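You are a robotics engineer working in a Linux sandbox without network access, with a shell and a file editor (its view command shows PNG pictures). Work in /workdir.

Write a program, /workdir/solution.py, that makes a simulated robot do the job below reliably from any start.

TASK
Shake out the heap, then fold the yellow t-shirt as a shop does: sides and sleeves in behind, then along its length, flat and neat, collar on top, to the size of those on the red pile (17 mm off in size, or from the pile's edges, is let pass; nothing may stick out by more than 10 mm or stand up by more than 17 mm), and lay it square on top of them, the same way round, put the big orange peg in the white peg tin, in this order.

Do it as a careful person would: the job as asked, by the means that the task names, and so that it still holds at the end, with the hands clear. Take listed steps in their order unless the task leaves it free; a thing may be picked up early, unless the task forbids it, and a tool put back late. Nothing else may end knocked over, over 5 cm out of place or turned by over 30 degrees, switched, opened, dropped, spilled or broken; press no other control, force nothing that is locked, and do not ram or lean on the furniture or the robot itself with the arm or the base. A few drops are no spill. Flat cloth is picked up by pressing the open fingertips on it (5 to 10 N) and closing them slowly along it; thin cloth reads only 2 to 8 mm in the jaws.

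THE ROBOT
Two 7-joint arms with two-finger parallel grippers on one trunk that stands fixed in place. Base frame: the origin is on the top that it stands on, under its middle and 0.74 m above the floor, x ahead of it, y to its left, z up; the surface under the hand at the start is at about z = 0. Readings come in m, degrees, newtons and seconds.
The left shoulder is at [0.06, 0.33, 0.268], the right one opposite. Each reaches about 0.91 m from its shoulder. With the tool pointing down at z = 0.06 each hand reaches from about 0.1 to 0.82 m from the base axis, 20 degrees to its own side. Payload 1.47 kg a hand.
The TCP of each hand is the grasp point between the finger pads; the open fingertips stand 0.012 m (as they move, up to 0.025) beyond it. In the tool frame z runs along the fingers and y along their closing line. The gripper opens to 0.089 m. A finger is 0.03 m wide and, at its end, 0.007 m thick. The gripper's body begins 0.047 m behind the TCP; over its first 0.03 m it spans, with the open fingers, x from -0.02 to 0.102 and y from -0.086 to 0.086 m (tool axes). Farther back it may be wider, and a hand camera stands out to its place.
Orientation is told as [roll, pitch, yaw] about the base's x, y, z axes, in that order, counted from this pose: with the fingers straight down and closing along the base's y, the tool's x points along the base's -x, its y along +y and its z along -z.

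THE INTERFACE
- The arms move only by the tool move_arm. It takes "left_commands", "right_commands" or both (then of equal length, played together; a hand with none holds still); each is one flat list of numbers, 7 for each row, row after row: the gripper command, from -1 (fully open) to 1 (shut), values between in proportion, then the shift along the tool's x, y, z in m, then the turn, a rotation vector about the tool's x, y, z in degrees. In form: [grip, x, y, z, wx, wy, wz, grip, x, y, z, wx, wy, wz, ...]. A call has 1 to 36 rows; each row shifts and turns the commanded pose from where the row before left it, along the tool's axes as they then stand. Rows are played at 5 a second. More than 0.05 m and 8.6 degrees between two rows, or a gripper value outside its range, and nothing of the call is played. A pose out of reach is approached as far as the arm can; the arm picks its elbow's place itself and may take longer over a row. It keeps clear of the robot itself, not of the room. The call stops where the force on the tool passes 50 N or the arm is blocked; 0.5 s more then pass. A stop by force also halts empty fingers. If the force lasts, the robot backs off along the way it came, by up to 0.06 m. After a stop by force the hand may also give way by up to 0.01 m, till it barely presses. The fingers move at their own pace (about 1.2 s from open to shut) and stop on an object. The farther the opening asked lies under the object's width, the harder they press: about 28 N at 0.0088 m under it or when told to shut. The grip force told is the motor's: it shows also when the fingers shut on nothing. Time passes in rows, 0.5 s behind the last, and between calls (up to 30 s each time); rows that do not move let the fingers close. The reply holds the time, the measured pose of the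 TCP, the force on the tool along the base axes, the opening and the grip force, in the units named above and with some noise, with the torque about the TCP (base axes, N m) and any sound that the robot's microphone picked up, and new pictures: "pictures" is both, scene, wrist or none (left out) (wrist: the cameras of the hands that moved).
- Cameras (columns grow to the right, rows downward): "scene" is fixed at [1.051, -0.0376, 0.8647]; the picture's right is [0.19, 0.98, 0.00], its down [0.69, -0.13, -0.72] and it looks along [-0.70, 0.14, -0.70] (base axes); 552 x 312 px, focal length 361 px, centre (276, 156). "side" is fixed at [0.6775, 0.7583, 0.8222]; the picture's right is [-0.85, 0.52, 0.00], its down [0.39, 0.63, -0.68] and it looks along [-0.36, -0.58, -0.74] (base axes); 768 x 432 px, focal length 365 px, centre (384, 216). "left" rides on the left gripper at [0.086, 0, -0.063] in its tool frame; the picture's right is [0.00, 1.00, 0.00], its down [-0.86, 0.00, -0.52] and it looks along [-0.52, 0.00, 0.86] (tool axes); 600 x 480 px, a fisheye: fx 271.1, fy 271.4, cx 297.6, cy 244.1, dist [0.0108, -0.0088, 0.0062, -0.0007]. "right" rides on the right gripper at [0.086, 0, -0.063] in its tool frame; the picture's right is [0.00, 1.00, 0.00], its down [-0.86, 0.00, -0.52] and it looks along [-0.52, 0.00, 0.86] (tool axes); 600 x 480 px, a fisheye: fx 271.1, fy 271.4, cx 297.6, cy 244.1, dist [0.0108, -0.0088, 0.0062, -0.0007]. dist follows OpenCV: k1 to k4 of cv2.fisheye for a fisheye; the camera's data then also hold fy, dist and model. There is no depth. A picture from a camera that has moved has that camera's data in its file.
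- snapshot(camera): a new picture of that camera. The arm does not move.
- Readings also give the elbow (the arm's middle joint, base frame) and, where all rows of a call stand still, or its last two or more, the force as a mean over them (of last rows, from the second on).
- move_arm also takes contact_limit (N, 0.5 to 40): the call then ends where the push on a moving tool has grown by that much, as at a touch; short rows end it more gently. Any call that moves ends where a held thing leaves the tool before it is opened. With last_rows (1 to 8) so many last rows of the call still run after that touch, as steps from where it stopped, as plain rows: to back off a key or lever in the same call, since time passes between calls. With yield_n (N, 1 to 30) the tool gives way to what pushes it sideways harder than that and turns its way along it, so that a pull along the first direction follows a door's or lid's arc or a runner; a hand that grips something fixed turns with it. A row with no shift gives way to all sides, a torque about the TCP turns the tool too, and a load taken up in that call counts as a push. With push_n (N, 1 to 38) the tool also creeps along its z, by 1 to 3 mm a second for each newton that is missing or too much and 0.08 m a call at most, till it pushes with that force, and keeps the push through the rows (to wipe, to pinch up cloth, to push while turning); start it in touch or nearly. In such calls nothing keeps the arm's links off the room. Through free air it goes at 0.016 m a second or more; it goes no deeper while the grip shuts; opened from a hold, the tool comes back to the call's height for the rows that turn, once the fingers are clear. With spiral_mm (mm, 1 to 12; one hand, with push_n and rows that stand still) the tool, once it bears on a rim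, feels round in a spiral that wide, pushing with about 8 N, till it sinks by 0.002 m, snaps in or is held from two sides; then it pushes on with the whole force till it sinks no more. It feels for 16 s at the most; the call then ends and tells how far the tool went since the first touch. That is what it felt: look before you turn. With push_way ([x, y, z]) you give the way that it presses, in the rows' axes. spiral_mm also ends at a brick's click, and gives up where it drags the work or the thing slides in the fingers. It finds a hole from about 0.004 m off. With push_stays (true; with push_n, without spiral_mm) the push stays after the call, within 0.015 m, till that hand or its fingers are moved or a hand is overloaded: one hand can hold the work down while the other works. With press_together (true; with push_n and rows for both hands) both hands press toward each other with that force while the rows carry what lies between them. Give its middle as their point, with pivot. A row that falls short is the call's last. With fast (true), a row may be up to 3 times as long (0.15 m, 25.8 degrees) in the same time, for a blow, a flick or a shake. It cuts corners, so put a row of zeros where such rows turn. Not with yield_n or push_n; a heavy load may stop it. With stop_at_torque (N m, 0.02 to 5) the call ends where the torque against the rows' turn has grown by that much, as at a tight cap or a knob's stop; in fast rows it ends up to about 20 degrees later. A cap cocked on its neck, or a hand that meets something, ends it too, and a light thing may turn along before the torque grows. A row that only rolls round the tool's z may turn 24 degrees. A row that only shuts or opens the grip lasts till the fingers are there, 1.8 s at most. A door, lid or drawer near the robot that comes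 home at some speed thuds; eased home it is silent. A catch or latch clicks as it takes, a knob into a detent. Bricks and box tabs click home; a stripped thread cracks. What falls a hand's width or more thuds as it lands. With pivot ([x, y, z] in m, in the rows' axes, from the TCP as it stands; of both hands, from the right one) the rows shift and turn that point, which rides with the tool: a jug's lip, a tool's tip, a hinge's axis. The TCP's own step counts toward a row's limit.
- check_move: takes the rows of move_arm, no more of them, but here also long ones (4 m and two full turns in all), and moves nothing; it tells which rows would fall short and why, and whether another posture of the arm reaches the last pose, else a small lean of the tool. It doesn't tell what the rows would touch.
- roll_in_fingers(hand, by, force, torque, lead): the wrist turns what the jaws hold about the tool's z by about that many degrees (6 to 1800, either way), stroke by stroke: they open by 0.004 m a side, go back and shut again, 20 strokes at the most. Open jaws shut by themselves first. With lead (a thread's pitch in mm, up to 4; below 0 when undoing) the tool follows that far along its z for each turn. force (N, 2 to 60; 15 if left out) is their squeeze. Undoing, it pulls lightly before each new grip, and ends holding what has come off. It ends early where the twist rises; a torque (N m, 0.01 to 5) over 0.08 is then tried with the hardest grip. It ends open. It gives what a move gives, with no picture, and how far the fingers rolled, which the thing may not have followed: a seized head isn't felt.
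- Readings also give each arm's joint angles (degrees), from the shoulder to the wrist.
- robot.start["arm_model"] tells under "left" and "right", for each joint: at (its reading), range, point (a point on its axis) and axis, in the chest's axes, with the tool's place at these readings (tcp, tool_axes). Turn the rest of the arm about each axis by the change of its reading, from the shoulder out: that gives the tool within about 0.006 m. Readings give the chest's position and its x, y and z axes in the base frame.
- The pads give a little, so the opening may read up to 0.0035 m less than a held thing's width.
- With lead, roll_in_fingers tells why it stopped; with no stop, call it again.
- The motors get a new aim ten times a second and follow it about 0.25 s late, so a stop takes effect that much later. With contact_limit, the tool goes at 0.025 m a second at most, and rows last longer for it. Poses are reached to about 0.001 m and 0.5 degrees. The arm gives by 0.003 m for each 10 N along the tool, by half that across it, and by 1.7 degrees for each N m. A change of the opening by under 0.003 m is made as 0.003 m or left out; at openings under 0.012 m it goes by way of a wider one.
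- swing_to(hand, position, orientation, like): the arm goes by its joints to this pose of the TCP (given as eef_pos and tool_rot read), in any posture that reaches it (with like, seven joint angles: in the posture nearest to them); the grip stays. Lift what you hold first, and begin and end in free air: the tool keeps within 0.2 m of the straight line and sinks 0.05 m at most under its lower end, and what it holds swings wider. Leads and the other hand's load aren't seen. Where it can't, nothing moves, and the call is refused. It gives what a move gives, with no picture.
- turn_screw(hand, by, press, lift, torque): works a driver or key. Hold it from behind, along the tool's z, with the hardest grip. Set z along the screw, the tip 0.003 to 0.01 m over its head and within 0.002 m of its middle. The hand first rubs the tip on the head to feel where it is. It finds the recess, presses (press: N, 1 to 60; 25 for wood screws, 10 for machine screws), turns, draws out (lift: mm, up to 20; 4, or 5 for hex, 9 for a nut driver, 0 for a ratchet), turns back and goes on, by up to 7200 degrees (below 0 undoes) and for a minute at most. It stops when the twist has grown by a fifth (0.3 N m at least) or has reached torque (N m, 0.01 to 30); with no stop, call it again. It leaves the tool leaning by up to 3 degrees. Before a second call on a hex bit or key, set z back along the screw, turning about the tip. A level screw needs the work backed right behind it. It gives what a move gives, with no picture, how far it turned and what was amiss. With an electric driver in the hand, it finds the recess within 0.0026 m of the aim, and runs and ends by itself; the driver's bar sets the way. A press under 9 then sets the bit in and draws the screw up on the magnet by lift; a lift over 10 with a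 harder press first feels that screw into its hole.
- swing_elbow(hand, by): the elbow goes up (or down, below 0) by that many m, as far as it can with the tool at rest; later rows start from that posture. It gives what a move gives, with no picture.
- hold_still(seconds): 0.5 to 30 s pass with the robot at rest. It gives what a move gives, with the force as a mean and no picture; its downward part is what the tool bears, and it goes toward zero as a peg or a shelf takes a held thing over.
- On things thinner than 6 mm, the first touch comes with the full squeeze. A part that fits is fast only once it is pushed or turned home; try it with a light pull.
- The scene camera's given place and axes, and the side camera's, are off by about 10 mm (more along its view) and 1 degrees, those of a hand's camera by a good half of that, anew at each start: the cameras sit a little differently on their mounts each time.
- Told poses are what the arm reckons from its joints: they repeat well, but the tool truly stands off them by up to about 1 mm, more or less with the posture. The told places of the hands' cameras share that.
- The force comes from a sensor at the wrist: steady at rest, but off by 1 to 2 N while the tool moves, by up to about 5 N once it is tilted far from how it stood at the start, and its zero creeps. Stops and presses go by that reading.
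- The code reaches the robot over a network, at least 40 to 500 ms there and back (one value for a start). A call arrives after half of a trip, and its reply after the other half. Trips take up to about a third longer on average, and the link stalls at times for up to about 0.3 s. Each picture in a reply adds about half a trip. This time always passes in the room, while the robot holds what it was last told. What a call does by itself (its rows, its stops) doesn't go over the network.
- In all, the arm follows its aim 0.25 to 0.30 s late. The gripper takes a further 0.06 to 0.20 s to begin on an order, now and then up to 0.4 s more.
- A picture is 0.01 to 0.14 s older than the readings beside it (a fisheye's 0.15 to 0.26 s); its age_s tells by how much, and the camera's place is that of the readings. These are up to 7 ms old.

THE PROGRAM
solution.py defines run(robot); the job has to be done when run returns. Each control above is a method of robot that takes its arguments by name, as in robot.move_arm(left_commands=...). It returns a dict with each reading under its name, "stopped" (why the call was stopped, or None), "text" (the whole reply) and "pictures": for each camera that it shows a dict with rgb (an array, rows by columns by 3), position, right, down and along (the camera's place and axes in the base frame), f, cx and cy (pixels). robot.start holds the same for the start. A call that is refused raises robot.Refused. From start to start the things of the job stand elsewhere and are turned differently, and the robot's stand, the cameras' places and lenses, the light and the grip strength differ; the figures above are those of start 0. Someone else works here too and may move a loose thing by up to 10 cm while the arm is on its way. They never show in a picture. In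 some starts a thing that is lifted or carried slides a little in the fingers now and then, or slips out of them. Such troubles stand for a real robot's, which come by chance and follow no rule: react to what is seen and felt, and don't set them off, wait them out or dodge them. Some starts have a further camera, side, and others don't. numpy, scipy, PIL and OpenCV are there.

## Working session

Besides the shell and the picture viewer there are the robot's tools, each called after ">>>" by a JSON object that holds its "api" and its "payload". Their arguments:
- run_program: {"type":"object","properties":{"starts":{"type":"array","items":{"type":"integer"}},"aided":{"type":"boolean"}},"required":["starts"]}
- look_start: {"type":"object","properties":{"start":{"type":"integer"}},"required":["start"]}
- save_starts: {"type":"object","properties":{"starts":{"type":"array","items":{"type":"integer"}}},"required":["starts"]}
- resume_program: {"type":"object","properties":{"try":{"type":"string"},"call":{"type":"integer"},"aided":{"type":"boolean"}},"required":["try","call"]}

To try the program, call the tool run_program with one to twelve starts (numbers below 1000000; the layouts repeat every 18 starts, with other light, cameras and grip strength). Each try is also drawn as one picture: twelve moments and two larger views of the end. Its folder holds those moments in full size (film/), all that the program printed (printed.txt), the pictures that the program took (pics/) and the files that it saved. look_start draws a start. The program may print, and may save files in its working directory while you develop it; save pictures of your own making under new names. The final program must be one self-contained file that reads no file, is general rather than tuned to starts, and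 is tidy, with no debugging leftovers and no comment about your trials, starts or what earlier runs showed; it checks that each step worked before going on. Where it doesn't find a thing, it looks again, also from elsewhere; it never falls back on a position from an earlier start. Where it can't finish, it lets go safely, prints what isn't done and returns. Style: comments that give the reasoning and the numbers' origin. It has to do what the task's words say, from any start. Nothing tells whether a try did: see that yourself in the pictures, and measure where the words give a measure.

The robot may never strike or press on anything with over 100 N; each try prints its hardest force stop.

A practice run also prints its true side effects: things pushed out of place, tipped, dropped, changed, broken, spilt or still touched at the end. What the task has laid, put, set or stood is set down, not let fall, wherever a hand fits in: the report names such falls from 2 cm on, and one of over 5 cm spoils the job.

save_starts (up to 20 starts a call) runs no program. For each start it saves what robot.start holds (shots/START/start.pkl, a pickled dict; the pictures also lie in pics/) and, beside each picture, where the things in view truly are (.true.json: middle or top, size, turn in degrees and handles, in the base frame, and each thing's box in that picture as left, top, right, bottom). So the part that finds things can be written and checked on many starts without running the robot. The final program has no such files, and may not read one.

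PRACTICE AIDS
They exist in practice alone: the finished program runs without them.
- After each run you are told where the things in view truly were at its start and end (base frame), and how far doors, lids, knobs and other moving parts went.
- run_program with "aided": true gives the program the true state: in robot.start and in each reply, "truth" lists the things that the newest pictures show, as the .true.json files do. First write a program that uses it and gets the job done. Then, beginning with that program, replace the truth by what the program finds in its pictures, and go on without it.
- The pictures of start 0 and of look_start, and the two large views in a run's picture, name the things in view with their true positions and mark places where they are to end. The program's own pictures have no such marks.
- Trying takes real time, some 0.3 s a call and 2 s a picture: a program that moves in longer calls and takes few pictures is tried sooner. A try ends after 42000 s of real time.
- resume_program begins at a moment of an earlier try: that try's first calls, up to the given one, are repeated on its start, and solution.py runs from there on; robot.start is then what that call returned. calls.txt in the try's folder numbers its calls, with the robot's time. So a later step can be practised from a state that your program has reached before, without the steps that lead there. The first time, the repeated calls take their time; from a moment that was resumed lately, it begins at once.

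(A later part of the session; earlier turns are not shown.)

```bash
cd /workdir; cat src/p1*.py
```

```text
"""Shake out a heaped t-shirt, fold it as a shop does, lay it on the red pile, put the peg in its tin.

Only the two hand cameras are used, since washing hangs in front of the fixed one. Lengths are in m and
angles in degrees, in the base frame, where the table top is z = 0.
"""
import contextlib
import itertools

import cv2
import numpy as np
from scipy import ndimage
from scipy.spatial import cKDTree
from scipy.spatial.transform import Rotation

UP = np.array([0.0, 0.0, 1.0])
BOTH = ("left", "right")
SIDE = {"left": 1, "right": -1}
SIDES = np.array([1.0, -1.0])


class Setback(Exception):
    """A step did not come off. The hands let go, and the work goes on from a new look."""


def unit(v):
    return v / (np.linalg.norm(v, axis=-1, keepdims=True) + 1e-12)


def flat(v):
    """Points or directions of two or three numbers, laid into the table's plane."""
    v = np.asarray(v, float)
    return np.concatenate([v[..., :2], np.zeros(v.shape[:-1] + (1,))], axis=-1)


def heading(angle):
    angle = np.radians(angle)
    return np.stack([np.cos(angle), np.sin(angle), 0 * angle], axis=-1)


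def azimuth(v):
    return np.degrees(np.arctan2(v[..., 1], v[..., 0]))


def wrap(angle, period=360):
    return (angle + period / 2) % period - period / 2


def angle_between(a, b):
    return abs(wrap(azimuth(a) - azimuth(b)))


def column(values):
    """One number for each hand, shaped so that it scales one vector for each hand."""
    return np.reshape(values, (-1, 1))


# ---------------------------------------------------------------------------------------------------------
# Moving. A pose is seven numbers: the place of the shut fingertips, the yaw (the azimuth of the hand's camera
# side), the lean (a level vector, as long as the angle by which the fingers point that way), and the gap.
# ---------------------------------------------------------------------------------------------------------

OPEN = 0.089          # the widest gap of the fingers
FINGER_WIDTH = 0.029
TIP = 0.0245          # shut fingertips stand this far beyond the TCP
WRIST = 0.27          # from the TCP back to the wrist, by the arm's model
WRIST_OFFSET = 0.076  # the model's sideways step from the wrist to the forearm
SPAN = (0.145, 0.638)  # from shoulder to forearm's end, a little inside what the elbow's range allows
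WRIST_TURN = 160      # the last joint turns 170 degrees either way from the arm's azimuth; 10 are kept in hand
ROW_SHIFT, ROW_TURN = 0.049, 8.5
ROWS_A_CALL = 10  # about two seconds, after which the readings are checked
SHOULDER = {hand: np.array([0.06, 0.33 * SIDE[hand], 0.268]) for hand in BOTH}
HAND_DOWN = np.diag([-1.0, 1.0, -1.0])  # the tool's axes at roll, pitch and yaw 0


def tip_rise(gap):
    """How much higher than shut ones the fingertips stand at this gap: they swing on links of 0.055 m."""
    return TIP + 0.030 - np.sqrt(0.055 ** 2 - (gap / 2 - 0.009) ** 2)


def tool_axes(yaw, lean):
    upright = np.column_stack([heading(yaw), np.cross(-UP, heading(yaw)), -UP])
    return Rotation.from_rotvec(np.cross(-UP, lean), degrees=True).as_matrix() @ upright


def span(hand, tip, lean):
    """How far the arm is stretched, from the shoulder to the forearm's end, when the fingertips are at `tip`."""
    fingers = tool_axes(0.0, lean)[:, 2]
    wrist = tip - (TIP + WRIST) * fingers - SHOULDER[hand]
    along = wrist @ fingers
    return np.hypot(np.linalg.norm(wrist - along * fingers) - WRIST_OFFSET, along)


def tool_frame(hand, pose):
    """The TCP and the axes for a pose; the hand leans out or in as far as it must to reach it."""
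    tip, lean = pose[:3], flat(pose[4:6])
    outward = unit(flat(tip - SHOULDER[hand]))
    for _ in range(100):
        stretch = span(hand, tip, lean)
        if SPAN[0] < stretch < SPAN[1]:
            break
        lean = lean + outward * (0.5 if stretch >= SPAN[1] else -0.5)
    axes = tool_axes(pose[3], lean)
    return tip - TIP * axes[:, 2], axes


def stance(hand, edge, inward):
    """The line along which to pinch an edge, and the lean that it takes to reach it.

    A lean along that line would lift one finger off the table, so the hand leans square to it, and the line
    is turned by up to 30 degrees if that helps. The pinch starts 3 and ends 7 degrees aslant by itself.
    """
    choices = itertools.product((0, -15, 15, -30, 30), range(-35, 36, 5))
    for skew, angle in sorted(choices, key=lambda choice: abs(choice[0]) / 2 + abs(choice[1])):
        line = heading(azimuth(inward) + skew)
        lean = angle * np.cross(UP, line)
        if all(SPAN[0] < span(hand, edge + line * inside, lean + line * aslant) < SPAN[1]
               for inside, aslant in ((0.006, 3), (0.02, 7))):
            return line, lean
    return inward, 0 * UP


def row_between(old, new):
    """The shift and the turn, in the old frame's axes, that lead from one tool frame to the next."""
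    turn = Rotation.from_matrix(old[1].T @ new[1]).as_rotvec(degrees=True)
    return old[1].T @ (new[0] - old[0]), turn


def within_turn(hand, place, yaw):
    """The nearest yaw that the last joint can give at this place."""
    arm = azimuth(place - SHOULDER[hand])
    return np.clip(yaw, arm - WRIST_TURN, arm + WRIST_TURN)


class Arms:
    """The robot with its newest readings."""

    def __init__(self, robot):
        self.robot = robot
        self.reading = dict(robot.start)
        self.gap = {hand: OPEN for hand in BOTH}
        self.lean = {hand: np.zeros(2) for hand in BOTH}  # as last asked for, without what reach added to it

    def call(self, control, **arguments):
        try:
            reply = getattr(self.robot, control)(**arguments)
        except self.robot.Refused as refusal:
            self.reading.update(self.robot.hold_still(seconds=0.5))
            raise Setback(f"the robot refused a move: {refusal}") from refusal
        self.reading.update(reply)
        return reply

    def frame(self, hand):
        axes = Rotation.from_euler("xyz", self.reading[hand + "_tool_rot"], degrees=True).as_matrix()
        return np.array(self.reading[hand + "_eef_pos"], float), axes @ HAND_DOWN

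    def pose(self, hand):
        tcp, axes = self.frame(hand)
        tip = tcp + TIP * axes[:, 2]
        lean = unit(flat(axes[:, 2])) * np.degrees(np.arccos(np.clip(-axes[2, 2], -1, 1)))
        upright = Rotation.from_rotvec(np.cross(UP, lean), degrees=True).as_matrix() @ axes
        arm = azimuth(tip - SHOULDER[hand])
        return np.r_[tip, arm + wrap(azimuth(upright[:, 0]) - arm), lean[:2], self.gap[hand]]

    def opening(self, hand):
        return self.reading[hand + "_opening"]

    def swing(self, hand, at, yaw, lean):
        """Goes by the joints into the plain elbow-up posture, from which the yaw has its whole range."""
        tcp, axes = tool_frame(hand, np.r_[at, yaw, lean[:2]])
        arm = azimuth(tcp - SHOULDER[hand])
        like = [-SIDE[hand] * arm, -25, 0, 130, 0, 85, SIDE[hand] * (yaw - arm)]
        self.call("swing_to", hand=hand, position=tcp.tolist(), like=[float(q) for q in like],
                  orientation=Rotation.from_matrix(axes @ HAND_DOWN).as_euler("xyz", degrees=True).tolist())

    def raise_elbow(self, hand):
        """The upper arm's roll wanders from move to move, till the shoulder locks or the elbows meet.

        This takes it back, and needs free air round the hand. If the robot refuses, the arm stays as it is.
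        """
        if abs(self.reading[hand + "_joint angles"][2]) > 20:
            pose = self.pose(hand)
            with contextlib.suppress(Setback):
                self.swing(hand, pose[:3], pose[3], flat(pose[4:6]))

    def move(self, *hands):
        return Move(self, hands)


class Move:
    """A path for one hand, or for two in step. Each argument is one value for all of them or one for each."""

    def __init__(self, arms, hands):
        self.arms, self.hands = arms, hands
        self.lean = np.array([arms.lean[hand] for hand in hands])
        self.restart()

    def restart(self):
        self.poses = [np.array([self.arms.pose(hand) for hand in self.hands])]
        self.frames = [[self.arms.frame(hand) for hand in self.hands]]

    @property
    def tip(self):
        return self.poses[-1][:, :3]

    @property
    def yaw(self):
        return self.poses[-1][:, 3]

    def to(self, at=None, yaw=None, lean=None, gap=None, rows=1, step=ROW_SHIFT):
        """Goes straight to a pose, in as many rows as the limits of a row ask for."""
        start, goal = self.poses[-1].copy(), self.poses[-1].copy()
        if at is not None:
            goal[:, :3] = at
        if yaw is not None:
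            goal[:, 3] = yaw
        if lean is not None:
            self.lean[:] = lean[..., :2]
        if at is not None or lean is not None:
            goal[:, 4:6] = self.lean
        if gap is not None:
            start[:, 6] = goal[:, 6] = gap
        far = max(np.linalg.norm((goal - start)[:, :3], axis=1).max() / step,
                  np.abs(goal - start)[:, 3].max() / ROW_TURN)
        least = max(rows, int(np.ceil(far)))
        for rows in range(least, least + 40):
            poses = np.linspace(start, goal, rows + 1)[1:]
            frames = [[tool_frame(hand, pose) for hand, pose in zip(self.hands, row)] for row in poses]
            steps = [row_between(old, new) for before, after in zip([self.frames[-1]] + frames, frames)
                     for old, new in zip(before, after)]
            if all(np.linalg.norm(shift) <= max(step, ROW_SHIFT) and np.linalg.norm(turn) <= ROW_TURN
                   for shift, turn in steps):
                self.poses += list(poses)
                self.frames += frames
                return self
        raise Setback("a place is out of reach")

    def by(self, shift, **options):
        return self.to(self.tip + shift, **options)

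    def wait(self, rows=1):
        return self.to(rows=rows)

    def play(self, pictures="none", rows_a_call=ROWS_A_CALL, **options):
        """Plays the rows so far and returns the last reply; the path then goes on from where the hands are."""
        count = len(self.poses) - 1
        for part in np.array_split(np.arange(count), -(-count // rows_a_call)):
            commands = {}
            for k, hand in enumerate(self.hands):
                rows = [np.r_[(1 - 2 * self.poses[i + 1][k, 6] / OPEN,
                               *row_between(self.frames[i][k], self.frames[i + 1][k]))] for i in part]
                commands[hand + "_commands"] = np.concatenate(rows).tolist()
                self.arms.gap[hand], self.arms.lean[hand] = self.poses[part[-1] + 1][k, 6], self.lean[k].copy()
            reply = self.arms.call("move_arm", pictures=pictures if part[-1] == count - 1 else "none",
                                   **commands, **options)
            if reply["stopped"] and "contact_limit" in options:
                break
            short = max(np.linalg.norm(self.arms.frame(hand)[0] - frame[0])
                        for hand, frame in zip(self.hands, self.frames[part[-1] + 1]))
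            if reply["stopped"] or short > 0.02:
                raise Setback(reply["stopped"] or "a hand fell short of its place")
        self.restart()
        return reply

    def pinch(self, edge, inward, yaw, sideways, inside=0.024, above=0.06, heights=(0.0, 0.0)):
        """Takes a cloth's edge, one finger pressing it down at `inside` from the edge, the other beside it.

        The hand moves inward while it shuts: the inner finger stays put, and the outer one pushes the edge up
        against it. `heights` are the aims of the outer and the inner fingertip. The outer one has to skim the
        table, so that no layer slips under it, but pressed onto the bare wood it would jam as it slides.
        """
        rise = heights[1] - heights[0]
        tilt = column(np.radians(np.linalg.norm(sideways, axis=-1)))

        def lean(gap):
            return sideways + inward * np.degrees(np.arcsin(rise / (max(gap, 0.01 + 1.5 * rise) + 0.007)))

        def lower(gap):
            return (UP * np.cos(tilt) - unit(sideways) * np.sin(tilt)) * tip_rise(max(0.02, gap))

        # A finger that leans sideways touches with one corner, and holds with the half of its width next to that.
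        corner = (unit(sideways) * np.minimum(0.5, tilt / 0.4) + UP * np.sin(tilt)) * FINGER_WIDTH / 2
        gap = inside + 0.012
        middle = edge + inward * (inside - gap / 2) + UP * np.mean(heights) + corner
        self.to(middle + UP * above, yaw, lean(gap), gap).to(middle + UP * (0.016 + rise))
        self.to(middle - lower(gap), rows=2).wait()
        rows = round(gap / 0.012)
        for done in np.arange(1, rows + 1) / rows:
            self.to(middle + inward * 0.4 * gap * done - lower(gap * (1 - done + 1 / rows)),
                    lean=lean(gap * (1 - done)), gap=0)
        return self.wait()

    def fold_over(self, end, lean=0, turn=0):
        """Carries pinched cloth over to `end` on a tent-shaped way, on which the flap never pulls at its fold."""
        start, yaw, first = self.tip.copy(), self.yaw.copy(), flat(self.lean)
        half = np.linalg.norm(flat(end - start), axis=1, keepdims=True) / 2
        rows = max(6, int(np.ceil(half.max() / 0.013)), int(np.abs(turn).max() / 7.5))
        for k in np.arange(1, rows + 1) / rows:
            s = (k + (1 - np.cos(np.pi * k)) / 2) / 2
            height = half * (0.375 * np.sqrt(max(0, 1 - (2 * s - 1) ** 2)) + 0.45 * (1 - abs(2 * s - 1)))
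            self.to(start + (end - start) * s + UP * (height + 0.004 * (k < 1)), yaw + turn * k,
                    first * (1 - k) + unit(flat(start - end)) * lean * k)
        return self

    def release(self, way, gap=0.03):
        """Opens, and strokes the bit that stood between the fingers flat along `way` before it rises."""
        dip = gap / 2 * np.sin(np.radians(np.linalg.norm(self.lean, axis=1)))  # of a leaning hand's lower finger
        self.by(UP * column(dip), gap=gap).by(way * 0.012 + UP * 0.003).by(way * 0.012 + UP * 0.008)
        return self.by(way * 0.006 + UP * 0.02).by(UP * 0.045)

    def check_hold(self):
        """Shut fingers read 0 when empty and at least 2 mm on cloth."""
        for hand in self.hands:
            if self.arms.opening(hand) < 0.001:
                raise Setback(f"the {hand} hand holds nothing")
        return self
```

```bash
cd /workdir; cat src/p2*.py
```

```text
# ---------------------------------------------------------------------------------------------------------
# Seeing. Pictures are redrawn as maps of a level plane. What lies at that height is at the same place in all
# of them and what stands above it is not, so the part that all maps agree on is a thing's outline there.
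# ---------------------------------------------------------------------------------------------------------

CAMERA_AT = np.array([0.086, 0.0, -0.063])  # the hand camera's place and axes in the tool frame
CAMERA_AXES = np.array([[0, 1, 0], [-0.856, 0, -0.517], [-0.517, 0, 0.856]]).T


class Grid:
    """A map of the table around a centre, with +x up and +y to the left."""

    def __init__(self, centre, half, cell):
        self.cell, self.corner = cell, np.asarray(centre[:2], float) + half
        self.shape = tuple(int(2 * h / cell) for h in np.broadcast_to(half, 2))

    def points(self, z):
        rows, columns = np.indices(self.shape, dtype=np.float32)
        x, y = self.corner[0] - self.cell * rows, self.corner[1] - self.cell * columns
        return np.stack([x, y, 0 * x + z], axis=-1).astype(np.float32)

    def places(self, pixels):
        return flat(self.corner - self.cell * np.asarray(pixels, float)[..., ::-1])

    def pixels(self, places):
        return ((self.corner - places[..., :2]) / self.cell)[..., ::-1]


class View:
    """A hand camera's picture, with its errors taken out.

    They are seven numbers: the shift and the turn by which the camera sits off its told place, and its red cast.
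    """

    def __init__(self, picture, opening, errors):
        self.picture, self.opening = picture, opening
        told = np.array([picture["right"], picture["down"], picture["along"]], float).T
        self.at = np.array(picture["position"], float) + told @ errors[:3]
        self.axes = told @ Rotation.from_rotvec(errors[3:6]).as_matrix()
        # Clipped highlights have lost their colour, so the balance fades out toward white.
        self.rgb = np.dstack([np.interp(level, [0, 190, 255], [0, 190 * np.exp(errors[6] * share), 255])
                              for level, share in zip(cv2.split(picture["rgb"]), (-0.5, 0, 0.5))]).astype(np.uint8)
        # Usable is the lens's circle above the gripper's body, less the two fingers and their links.
        self.clear = np.zeros(picture["rgb"].shape[:2], np.uint8)
        cv2.circle(self.clear, (int(picture["cx"]), int(picture["cy"])), 285, 1, -1)
        self.clear[405:] = 0
        end = TIP + 0.006 - tip_rise(opening)
        finger = ((-0.008, end), (0.014, end), (-0.008, -0.035), (0.04, -0.035), (0.06, -0.06))
        for side in SIDES:
            box = np.array([(x, side * (opening / 2 + y), z) for x in (-0.022, 0.022) for y, z in finger])
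            shape = self.lens((box - CAMERA_AT) @ CAMERA_AXES).astype(np.int32)
            cv2.fillConvexPoly(self.clear, cv2.convexHull(shape), 0)

    def lens(self, rays):
        """OpenCV's fisheye model; rays more than 80 degrees off the axis go outside the picture."""
        picture, k = self.picture, self.picture["dist"]
        radius = np.hypot(rays[..., 0], rays[..., 1]) + 1e-9
        angle = np.arctan2(radius, rays[..., 2])
        bent = angle * np.polyval([k[3], k[2], k[1], k[0], 1], angle ** 2)
        scale = np.where(angle < 1.4, bent, 10) / radius
        return np.stack([picture["cx"] + picture["f"] * rays[..., 0] * scale,
                         picture["cy"] + picture["fy"] * rays[..., 1] * scale], axis=-1).astype(np.float32)

    def pixels(self, places):
        return self.lens((places - self.at.astype(np.float32)) @ self.axes.astype(np.float32))

    def onto(self, grid, z):
        """The map of the plane at height z, and where it is seen no flatter than about 25 degrees."""
        places = grid.points(z)
        pixels = self.pixels(places)
        seen = cv2.remap(self.clear, pixels, None, cv2.INTER_NEAREST) > 0
        seen &= np.linalg.norm(places - self.at.astype(np.float32), axis=-1) < 2.3 * (self.at[2] - z)
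        return cv2.remap(self.rgb, pixels, None, cv2.INTER_LINEAR), seen


def hsv(rgb):
    """Hue in degrees, saturation and value from 0 to 1, after the picture's grain is smoothed away."""
    return cv2.split(cv2.cvtColor(cv2.GaussianBlur(rgb, (0, 0), 0.7).astype(np.float32) / 255, cv2.COLOR_RGB2HSV))


# The hues' limits lie between neighbours: pile 0 to 11, peg 12 to 30, shirt 37 to 49, table 87 to 159.
def yellow(hue, saturation, value):
    """Sunlight turns the shirt pale and pinkish. Glare on the planks is paler and greener; their shade, olive."""
    least = np.interp(value, [0.45, 0.8, 1.0], [0.45, 0.17, 0.12]) + np.interp(hue, [48, 64], [0, 0.07])
    reddest = np.where((value > 0.8) & (saturation < 0.45), 26, 33)
    return (hue > reddest) & (hue < np.where(value > 0.95, 64, 56)) & (value > 0.18) & (saturation > least)


def green(hue, saturation, _):
    return (hue > 70) & (hue < 170) & (saturation > 0.04)


def red(hue, saturation, value):
    return ((hue < 15) | (hue > 335)) & (saturation > 0.3) & (value > 0.18)


def orange(hue, saturation, value):
    return (hue > 8) & (hue < 33) & (saturation > np.interp(value, [0.7, 0.95], [0.38, 0.22])) & (value > 0.18)


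def cloth_or_planks(hue, saturation, _):
    """None of what the tin shows: it is white, grey or brown in its own shade, and orange round the peg."""
    return ((hue < 8) | (hue > 40)) & (saturation > np.where(hue > 90, 0.15, 0.45))


def neither_shirt_nor_table(hue, saturation, value):
    return ((hue < 28) | (hue > 172)) & (saturation > 0.4) & (value > 0.18)


def morph(mask, operation, radius):
    kernel = cv2.getStructuringElement(cv2.MORPH_ELLIPSE, (2 * radius + 1, 2 * radius + 1))
    return cv2.morphologyEx(mask.astype(np.uint8), operation, kernel) > 0


def smooth(image, seen, sigma):
    """Blurs the seen part of a map without drawing in the rest."""
    weight = seen.astype(np.float32)
    return cv2.GaussianBlur(image * weight, (0, 0), sigma) / (cv2.GaussianBlur(weight, (0, 0), sigma) + 1e-6)


def bleached(colours, seen, plain):
    """Where an overexposed view shows the sunlit shirt as cream or white, which are also the colours of glare.

    That is so at the cells which another view shows `plain` yellow, and these tell how pale it may be elsewhere.
    """
    hue, saturation, value = colours
    clipped = seen & (value > 0.95) & ((hue > 33) & (hue < 70) | (saturation < 0.04))
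    known = saturation[clipped & morph(plain, cv2.MORPH_ERODE, 4)]
    palest = max(0.04, 0.75 * np.percentile(known, 20)) if known.size > 200 else 1
    return clipped & (plain | (saturation > palest))


def agreement(views, grid, z, colour):
    """For each cell, the share of the views that show it in this colour, among those that see it."""
    maps, seen = zip(*(view.onto(grid, z) for view in views))
    maps = [hsv(rgb) for rgb in maps]
    votes = np.array([colour(*colours) & part for colours, part in zip(maps, seen)])
    if colour is yellow:
        votes |= [bleached(colours, part, votes.any(axis=0)) for colours, part in zip(maps, seen)]
    return votes.sum(axis=0) / np.maximum(np.sum(seen, axis=0), 1)


def colour_cast(views, grid):
    """How much redder than blue a camera shows the planks, which in white light have as much of each."""
    colours = np.concatenate([rgb[seen] for rgb, seen in (view.onto(grid, 0.0) for view in views)])
    colours = colours[(colours.min(axis=1) > 20) & (colours.argmax(axis=1) > 0)]
    # The planks' own glare and shade make up a part of what they show, so only 0.8 of it is blamed on the camera.
    return np.clip(0.8 * (np.median(np.log(colours[:, 0] / colours[:, 2])) + 0.03), -0.5, 0.5)


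def grain_map(view, grid, blur, stride):
    """Where a view shows the planks, their grain, its slope, and how it drifts as the camera shifts and turns."""
    rgb, seen = view.onto(grid, 0.0)
    seen &= morph(morph(green(*hsv(rgb)), cv2.MORPH_CLOSE, 3), cv2.MORPH_ERODE, 3)
    grain = np.log(rgb[..., 1].astype(np.float32) + 12)
    grain = smooth(grain, seen, blur) - smooth(grain, seen, 2.5 * blur)
    grain /= np.sqrt(smooth(grain ** 2, seen, 5 * blur) + 1e-4)
    slope = -np.dstack(np.gradient(grain)) / grid.cell
    some = np.s_[::stride, ::stride]
    rays = grid.points(0.0)[some][..., None, :] - view.at
    normals = np.eye(3)[:2] - UP * np.swapaxes(rays[..., :2] / rays[..., 2:], -1, -2)
    drift = np.concatenate([normals @ view.axes, np.cross(rays, normals) @ view.axes], axis=-1)
    return morph(seen, cv2.MORPH_ERODE, int(blur) + 1)[some], grain[some], slope[some], drift


def camera_errors(views, centre):
    """A camera's errors, as View takes them: those at which the table's grain matches in all its views.

    The told place is some 5 mm and 0.5 degrees off, and twice as far along the view, which would cost 10 mm on
    the table. This is a Gauss-Newton fit from coarse to fine, on maps freed of shading, with a weak prior.
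    """
    grid = Grid(centre, np.array([0.30, 0.36]), 0.002)
    prior = 10 * np.diag(np.array([0.005, 0.005, 0.012, 0.01, 0.01, 0.01]) ** -2)
    errors = np.r_[np.zeros(6), colour_cast(views, grid)]
    for blur, stride in ((4, 3), (4, 3), (2.5, 2), (2.5, 2), (1.5, 2), (1.5, 2), (1, 2), (1, 1)):
        maps = [grain_map(View(view.picture, view.opening, errors), grid, blur, stride) for view in views]
        effects, misses = [], []
        for (seen, grain, slope, drift), (seen2, grain2, slope2, drift2) in itertools.combinations(maps, 2):
            both = seen & seen2
            effects.append(np.einsum("ni,nik->nk", (slope + slope2)[both] / 2, (drift - drift2)[both]))
            misses.append((grain - grain2)[both])
        effects, misses = np.concatenate(effects), np.concatenate(misses)
        weighted = effects.T / (1 + (misses / 0.8) ** 2)
        errors[:6] += np.linalg.solve(weighted @ effects + prior, 1.5 * weighted @ misses - prior @ errors[:6])
    return errors


def polyline(corners, spacing):
    """Evenly spaced points along the straight pieces between the corners."""
    corners = np.asarray(corners, float)
    length = np.r_[0, np.cumsum(np.linalg.norm(np.diff(corners, axis=0), axis=1))]
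    steps = np.linspace(0, length[-1], max(2, round(length[-1] / spacing) + 1))
    return np.column_stack([np.interp(steps, length, values) for values in corners.T])


class Outline:
    """The edge of a patch on a map, as points 2 mm apart that run anticlockwise."""

    SPACING = 0.002

    def __init__(self, contour, grid):
        points = grid.places(contour[:, 0])
        points = ndimage.gaussian_filter1d(points, 1.5, axis=0, mode="wrap")
        points = polyline(np.vstack([points, points[:1]]), self.SPACING)[:-1]
        slices = np.cross(points, np.roll(points, -1, axis=0))[:, 2] / 2
        self.centre = slices @ (points + np.roll(points, -1, axis=0)) / 3 / slices.sum()
        self.area = abs(slices.sum())
        self.points = points if slices.sum() > 0 else points[::-1]
        self.normals = unit(np.cross(np.roll(self.points, -3, axis=0) - np.roll(self.points, 3, axis=0), UP))
        self.tree = cKDTree(self.points)

    def distance(self, places):
        return self.tree.query(places)[0]

    def nearest(self, places):
        return self.points[self.tree.query(places)[1]]

    def stretch(self, start, end):
        """The straight line along the points from one index to another, and how far they lie off it on average."""
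        points = np.roll(self.points, -start, axis=0)[:(end - start) % len(self.points)]
        line = Frame(points.mean(axis=0), points[len(points) // 2:].mean(axis=0) - points.mean(axis=0))
        return line, np.abs(line.measures(points)[0]).mean()

    def corners(self, leg=0.03):
        """The outward corners as (place, inward direction, turn), judged over legs of this length; at least one."""
        k = round(leg / self.SPACING)
        before = unit(self.points - np.roll(self.points, k, axis=0))
        after = unit(np.roll(self.points, -k, axis=0) - self.points)
        turn = wrap(azimuth(after) - azimuth(before))
        peaks = (turn >= min(45, turn.max())) & (turn == ndimage.maximum_filter1d(turn, 2 * k + 1, mode="wrap"))
        return [(self.points[i], unit(after[i] - before[i]), turn[i]) for i in np.flatnonzero(peaks)]

    def farthest_corner(self, way):
        """The corner that lies farthest along `way`; a right angle counts for 2 cm more than a blunt one."""
        return max(self.corners(), key=lambda corner: corner[0] @ way + 0.02 * min(corner[2], 90) / 45)[:2]

    def corner_opposite(self, place):
        return max(self.corners(), key=lambda corner: np.linalg.norm(corner[0] - place))[:2]

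    def box(self):
        """The smallest rectangle round it, as its centre, its long axis, its length and its width."""
        corners = flat(cv2.boxPoints(cv2.minAreaRect(self.points[:, :2].astype(np.float32))))
        short, long = sorted([corners[1] - corners[0], corners[2] - corners[1]], key=np.linalg.norm)
        return corners.mean(axis=0), unit(long), np.linalg.norm(long), np.linalg.norm(short)

    def fit(self, model, frame):
        """Slides a frame till the model's (u, v) points lie on the outline; returns it and their misses."""
        for _ in range(15):
            places = frame.place(*model.T)
            miss, nearest = self.tree.query(places)
            normals, pivot = self.normals[nearest], places.mean(axis=0)
            effects = np.column_stack([normals[:, :2], np.cross(places - pivot, normals)[:, 2]])
            weighted = effects.T / (1 + (miss / 0.005) ** 2)
            errors = np.sum((self.points[nearest] - places) * normals, axis=1)
            change = np.linalg.solve(weighted @ effects + np.diag([0.1, 0.1, 0.001]), weighted @ errors)
            turn = Rotation.from_rotvec(UP * change[2])
            frame = Frame(pivot + turn.apply(frame.origin - pivot) + flat(change), turn.apply(frame.down))
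        return frame, self.distance(frame.place(*model.T))


def outlines(mask, grid, least_area):
    """The patches of a mask, largest first."""
    contours, _ = cv2.findContours(mask.astype(np.uint8), cv2.RETR_EXTERNAL, cv2.CHAIN_APPROX_NONE)
    found = [Outline(c, grid) for c in contours if cv2.contourArea(c) * grid.cell ** 2 > least_area]
    return sorted(found, key=lambda outline: -outline.area)


class Frame:
    """A shirt's own measures: v runs from the collar's points down its length, u across it."""

    def __init__(self, origin, down):
        self.origin, self.down = flat(origin), unit(flat(down))
        self.across = np.cross(UP, self.down)

    def place(self, u, v):
        return self.origin + np.multiply.outer(u, self.across) + np.multiply.outer(v, self.down)

    def measures(self, places):
        return (places - self.origin) @ self.across, (places - self.origin) @ self.down


class Table:
    """The top's outline: the hull of the green planks, which also spans their sunlit and covered parts."""

    def __init__(self, views):
        grid = Grid([0.4, 0.0], np.array([0.55, 1.1]), 0.004)
        planks = morph(agreement(views, grid, 0.0, green) > 0.6, cv2.MORPH_CLOSE, 3)
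        found = outlines(morph(planks, cv2.MORPH_OPEN, 2), grid, 0.2)
        if not found:
            raise Setback("the table is not in sight")
        self.corners = flat(cv2.boxPoints(cv2.minAreaRect(found[0].points[:, :2].astype(np.float32))))
        self.far_edge = np.sort(self.corners[:, 0])[2]

    def patches(self, views, grid, z, colour, least_area, share=0.85, beyond=0.0):
        """The outlines of one colour at height z, leaving out the floor and the wood past the table's edge."""
        top = np.zeros(grid.shape, np.uint8)
        corners = self.corners + np.sign(self.corners - self.corners.mean(axis=0)) * beyond
        cv2.fillConvexPoly(top, grid.pixels(corners).round().astype(np.int32), 1)
        mask = (agreement(views, grid, z, colour) > share) & (top > 0)
        return outlines(morph(morph(mask, cv2.MORPH_CLOSE, 2), cv2.MORPH_OPEN, 2), grid, least_area)


# The t-shirt as it lies flat: its length, the width of its hem, and its top edge from shoulder to shoulder.
SHIRT_LENGTH, HEM_WIDTH = 0.42, 0.318
SHOULDERS = polyline([(-0.135, 0.047), (-0.051, 0), (-0.028, 0.011), (0, 0.014),
                      (0.028, 0.011), (0.051, 0), (0.135, 0.047)], 0.005)
# A sleeve with its tip at the origin: from the underarm round the cuff and along the shoulder to the collar.
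SLEEVE = polyline([(0.107, 0.03), (0.10, 0), (0, 0), (-0.007, 0.07), (0.006, 0.222), (0.04, 0.26), (0.06, 0.31)], 0.008)
PILE_RIM = 0.007  # a finger meets the pile this far outside the outline that shows from above
PILE_TOP = 0.042  # two folded shirts of 21 mm
TIN_RADIUS, TIN_HEIGHT = 0.046, 0.06
PEG_LENGTH, PEG_HEIGHT = 0.068, 0.016


def find_hem(outline):
    """The hem's corners, left one first, and the way up the shirt; None if no edge passes for the hem.

    No other edge of the shirt is a third of a metre long with a straight side square to it at both ends. The
    sides are judged over 0.12 m, and the 24 mm next to a corner are left out, as it may be tucked under.
    """
    corners = [outline.tree.query(corner[0])[1] for corner in outline.corners()]
    skip, side = round(0.024 / outline.SPACING), round(0.12 / outline.SPACING)
    for a, b in itertools.permutations(corners, 2):
        if not 0.75 < (b - a) % len(outline.points) * outline.SPACING / HEM_WIDTH < 1.25:
            continue
        (first, hem, second), misses = zip(*(outline.stretch(*ends) for ends in (
            (a - side, a - skip), (a + skip, b - skip), (b + skip, b + side))))
        inward = unit(second.down - first.down)
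        # A shirt laid by its sleeves trails away from the robot, so only a hem within 28 degrees of that counts.
        if (max(misses) > 0.006 or angle_between(-first.down, second.down) > 20
                or angle_between(hem.across, inward) > 16 or inward[0] > -0.88):
            continue
        ends = [line.place(0, -hem.measures(line.origin)[0] / (line.down @ hem.across)) for line in (first, second)]
        if 0.85 < np.linalg.norm(ends[0] - ends[1]) / HEM_WIDTH < 1.12:
            return np.array(sorted(ends, key=lambda end: -end[1])), inward
    return None


def likeliest_sleeve(outline):
    """Among the corners that trail behind the edge by which the shirt was laid, the one most like a sleeve's tip."""
    def misfit(corner):
        place, inward, _ = corner
        fits = [outline.fit(SLEEVE * (side, 1), Frame(place, heading(azimuth(inward) - 45 * side))) for side in SIDES]
        return min(np.minimum(miss, 0.015).mean() + (np.linalg.norm(frame.origin - place) > 0.025)
                   for frame, miss in fits)

    trailing = [corner for corner in outline.corners() if corner[0][0] > outline.points[:, 0].min() + 0.08]
    return min(trailing, key=misfit)[:2] if trailing else outline.farthest_corner(heading(0))


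def find_flat_shirt(outline, hem):
    """The shirt's frame if it lies flat: collar and shoulders whole, square to the sides and at full length."""
    corners, inward = hem
    middle = corners.mean(axis=0)
    along = Frame(middle, np.sum(corners - outline.nearest(corners + 0.15 * inward), axis=0))
    u, v = along.measures(outline.points)
    top, miss = outline.fit(SHOULDERS, Frame(along.place(0, v[np.abs(u) < 0.08].min()), along.down))
    shirt = Frame(top.origin, middle - top.origin)
    skew = max(angle_between(way, shirt.down) for way in (top.down, along.down))
    whole = abs(np.linalg.norm(middle - top.origin) / SHIRT_LENGTH - 1) < 0.09
    return shirt if whole and skew < 7 and miss.mean() < 0.005 and miss.max() < 0.02 else None


def shows_front(views, shirt):
    """Whether the front's deep neckline, a thin dark seam 0.12 m wide and 0.07 m deep, is on top.

    The best fitting arc is scored in units of the cloth's own mottle: the front gives about 2, the back 1.
    """
    t = np.linspace(-0.85, 0.85, 60)
    arcs = np.array([shirt.place(shift + 0.06 * t, depth - (depth - 0.012) * np.abs(t) ** power)
                     for shift in np.linspace(-0.008, 0.008, 9) for depth in np.linspace(0.06, 0.078, 13)
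                     for power in (1.5, 2, 2.5)]) + UP * 0.004
    across = np.cross(UP, unit(np.gradient(arcs, axis=1)))
    scores = []
    for view in views:
        light = cv2.GaussianBlur(np.log(view.picture["rgb"].sum(axis=-1, dtype=np.float32) + 30), (0, 0), 0.6)
        left, seam, right = (cv2.remap(light, view.pixels(arcs + step * across), None, cv2.INTER_LINEAR)
                             for step in (-0.003, 0, 0.003))
        dark = (left + right) / 2 - seam
        scores.append(np.clip(dark / (np.median(np.abs(dark)) + 1e-4), -3, 3).mean(axis=1).max())
    return np.mean(scores) > 1.6


class Packet:
    """A folded shirt: its frame with the origin amid the collar end, its size and its middle."""

    def __init__(self, outline, down=None, rim=0.0):
        centre, axis, length, _ = outline.box()
        if down is None:
            collar = SHOULDERS[np.abs(SHOULDERS[:, 0]) < 0.075]
            down = min((axis, -axis), key=lambda way: outline.fit(
                collar, Frame(centre - way * length / 2, way))[1].mean())
        if abs(axis @ down) < 0.7:
            axis = np.cross(axis, UP)
        frame = Frame(centre, axis * np.sign(axis @ down))
        # The two long sides give a finer direction than the box, which any one bump tilts.
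        for _ in range(2):
            u, v = frame.measures(outline.points)
            sides = [(side * u > 0.04) & (np.abs(v - 0.01) < 0.07) for side in SIDES]
            if min(side.sum() for side in sides) < 5:
                raise Setback("what should be a folded shirt has no straight sides")
            slope, middle = np.mean([np.polyfit(v[side], u[side], 1) for side in sides], axis=0)
            frame = Frame(frame.place(middle, 0), frame.down + slope * frame.across)
        u, v = frame.measures(outline.points)
        half, end = np.median(np.abs(u[sides[0] | sides[1]])), np.median(v[(v > 0) & (np.abs(u) < 0.07)])
        self.outline, self.frame = outline, Frame(frame.place(0, v.min() - rim), frame.down)
        self.width, self.length = 2 * (half + rim), end - v.min() + 2 * rim
        self.pose = Frame(self.frame.place(0, self.length / 2), frame.down)
        self.sticks_out = max(np.abs(u).max() - half, v.max() - end)
        # The outline shows about 2 mm more than the cloth's extremes, which are thin.
        self.extent = np.array([np.ptp(u), np.ptp(v)]) - 0.002

    def size_miss(self, other):
        return np.abs(np.array([(self.width, self.length), self.extent]) - (other.width, other.length)).max()

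    def beyond(self, places):
        """How far these places lie outside its rectangle."""
        u, v = self.pose.measures(places)
        return np.maximum(np.abs(u) - self.width / 2, np.abs(v) - self.length / 2)

    def edge_miss(self, other):
        """How far at worst its edges lie from the other's: at one of its four corners, or anywhere outward."""
        across, along = np.array([-0.5, 0.5, -0.5, 0.5]), np.array([0, 0, 1, 1])
        u, v = other.frame.measures(self.frame.place(across * self.width, along * self.length))
        return max(np.abs([u - across * other.width, v - along * other.length]).max(),
                   other.beyond(self.outline.points).max())


def find_tin(views, grid, table):
    """The tin's middle, where a disc ends in a round, bright rim at the tin's height; None if there is none.

    The rim scores the share of it at which the light falls off outward: 0.6 to 0.9, and anything else under 0.5.
    """
    reach = int((TIN_RADIUS + 0.006) / grid.cell)
    spokes = np.mgrid[-reach:reach + 1, -reach:reach + 1] * grid.cell
    radius = np.hypot(*spokes) + 1e-9
    ring, disc = np.exp(-((radius - TIN_RADIUS) / 0.002) ** 2), 1.0 * (radius < TIN_RADIUS)
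    rim, voters = np.zeros(grid.shape), np.zeros(grid.shape)
    for view in views:
        rgb, seen = view.onto(grid, TIN_HEIGHT)
        # White differs most from the green planks in red.
        slope = np.gradient(cv2.GaussianBlur(np.log(rgb[..., 0] + 20.0), (0, 0), 0.8))
        slope /= np.hypot(*slope) + 0.03
        whole = cv2.filter2D(1.0 * seen, -1, ring / ring.sum()) > 0.97
        rim -= whole * sum(cv2.filter2D(s, -1, ring / ring.sum() * spoke / radius) for s, spoke in zip(slope, spokes))
        voters += whole
    dyed = cv2.filter2D(agreement(views, grid, TIN_HEIGHT, cloth_or_planks), -1, disc / disc.sum())
    # The arms' own feet, which are white and round too, stand behind x = 0.15.
    points = grid.points(0.0)
    on_table = ((points[..., :2] > table.corners.min(axis=0)[:2] + 0.03)
                & (points[..., :2] < table.corners.max(axis=0)[:2] - 0.03)).all(axis=-1) & (points[..., 0] > 0.17)
    score = rim / np.maximum(voters, 1) * (dyed < 0.5) * on_table
    best = np.unravel_index(score.argmax(), grid.shape)
    return grid.places(best[::-1]) if score[best] > 0.5 else None


def find_peg(views, grid, table):
    """The peg's middle and long axis; None if nothing orange has its size. The floor behind the robot is orange too."""
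    for outline in table.patches(views, grid, PEG_HEIGHT * 0.75, orange, 0.0003, share=0.6, beyond=-0.008):
        centre, axis, length, width = outline.box()
        if abs(length - PEG_LENGTH) < 0.02 and 0.009 < width < 0.034 and centre[0] > 0.03:
            return centre, axis
    return None


def holds_peg(views, tin):
    """Whether the tin's floor shows the peg's strong orange; empty, it is no more than a dull brown."""
    grid = Grid(tin, 0.034, 0.001)
    share = agreement(views, grid, PEG_HEIGHT, lambda hue, saturation, _: (hue < 36) & (saturation > 0.6))
    return share[np.linalg.norm(grid.points(0.0) - tin, axis=-1) < 0.034].mean() > 0.1
```

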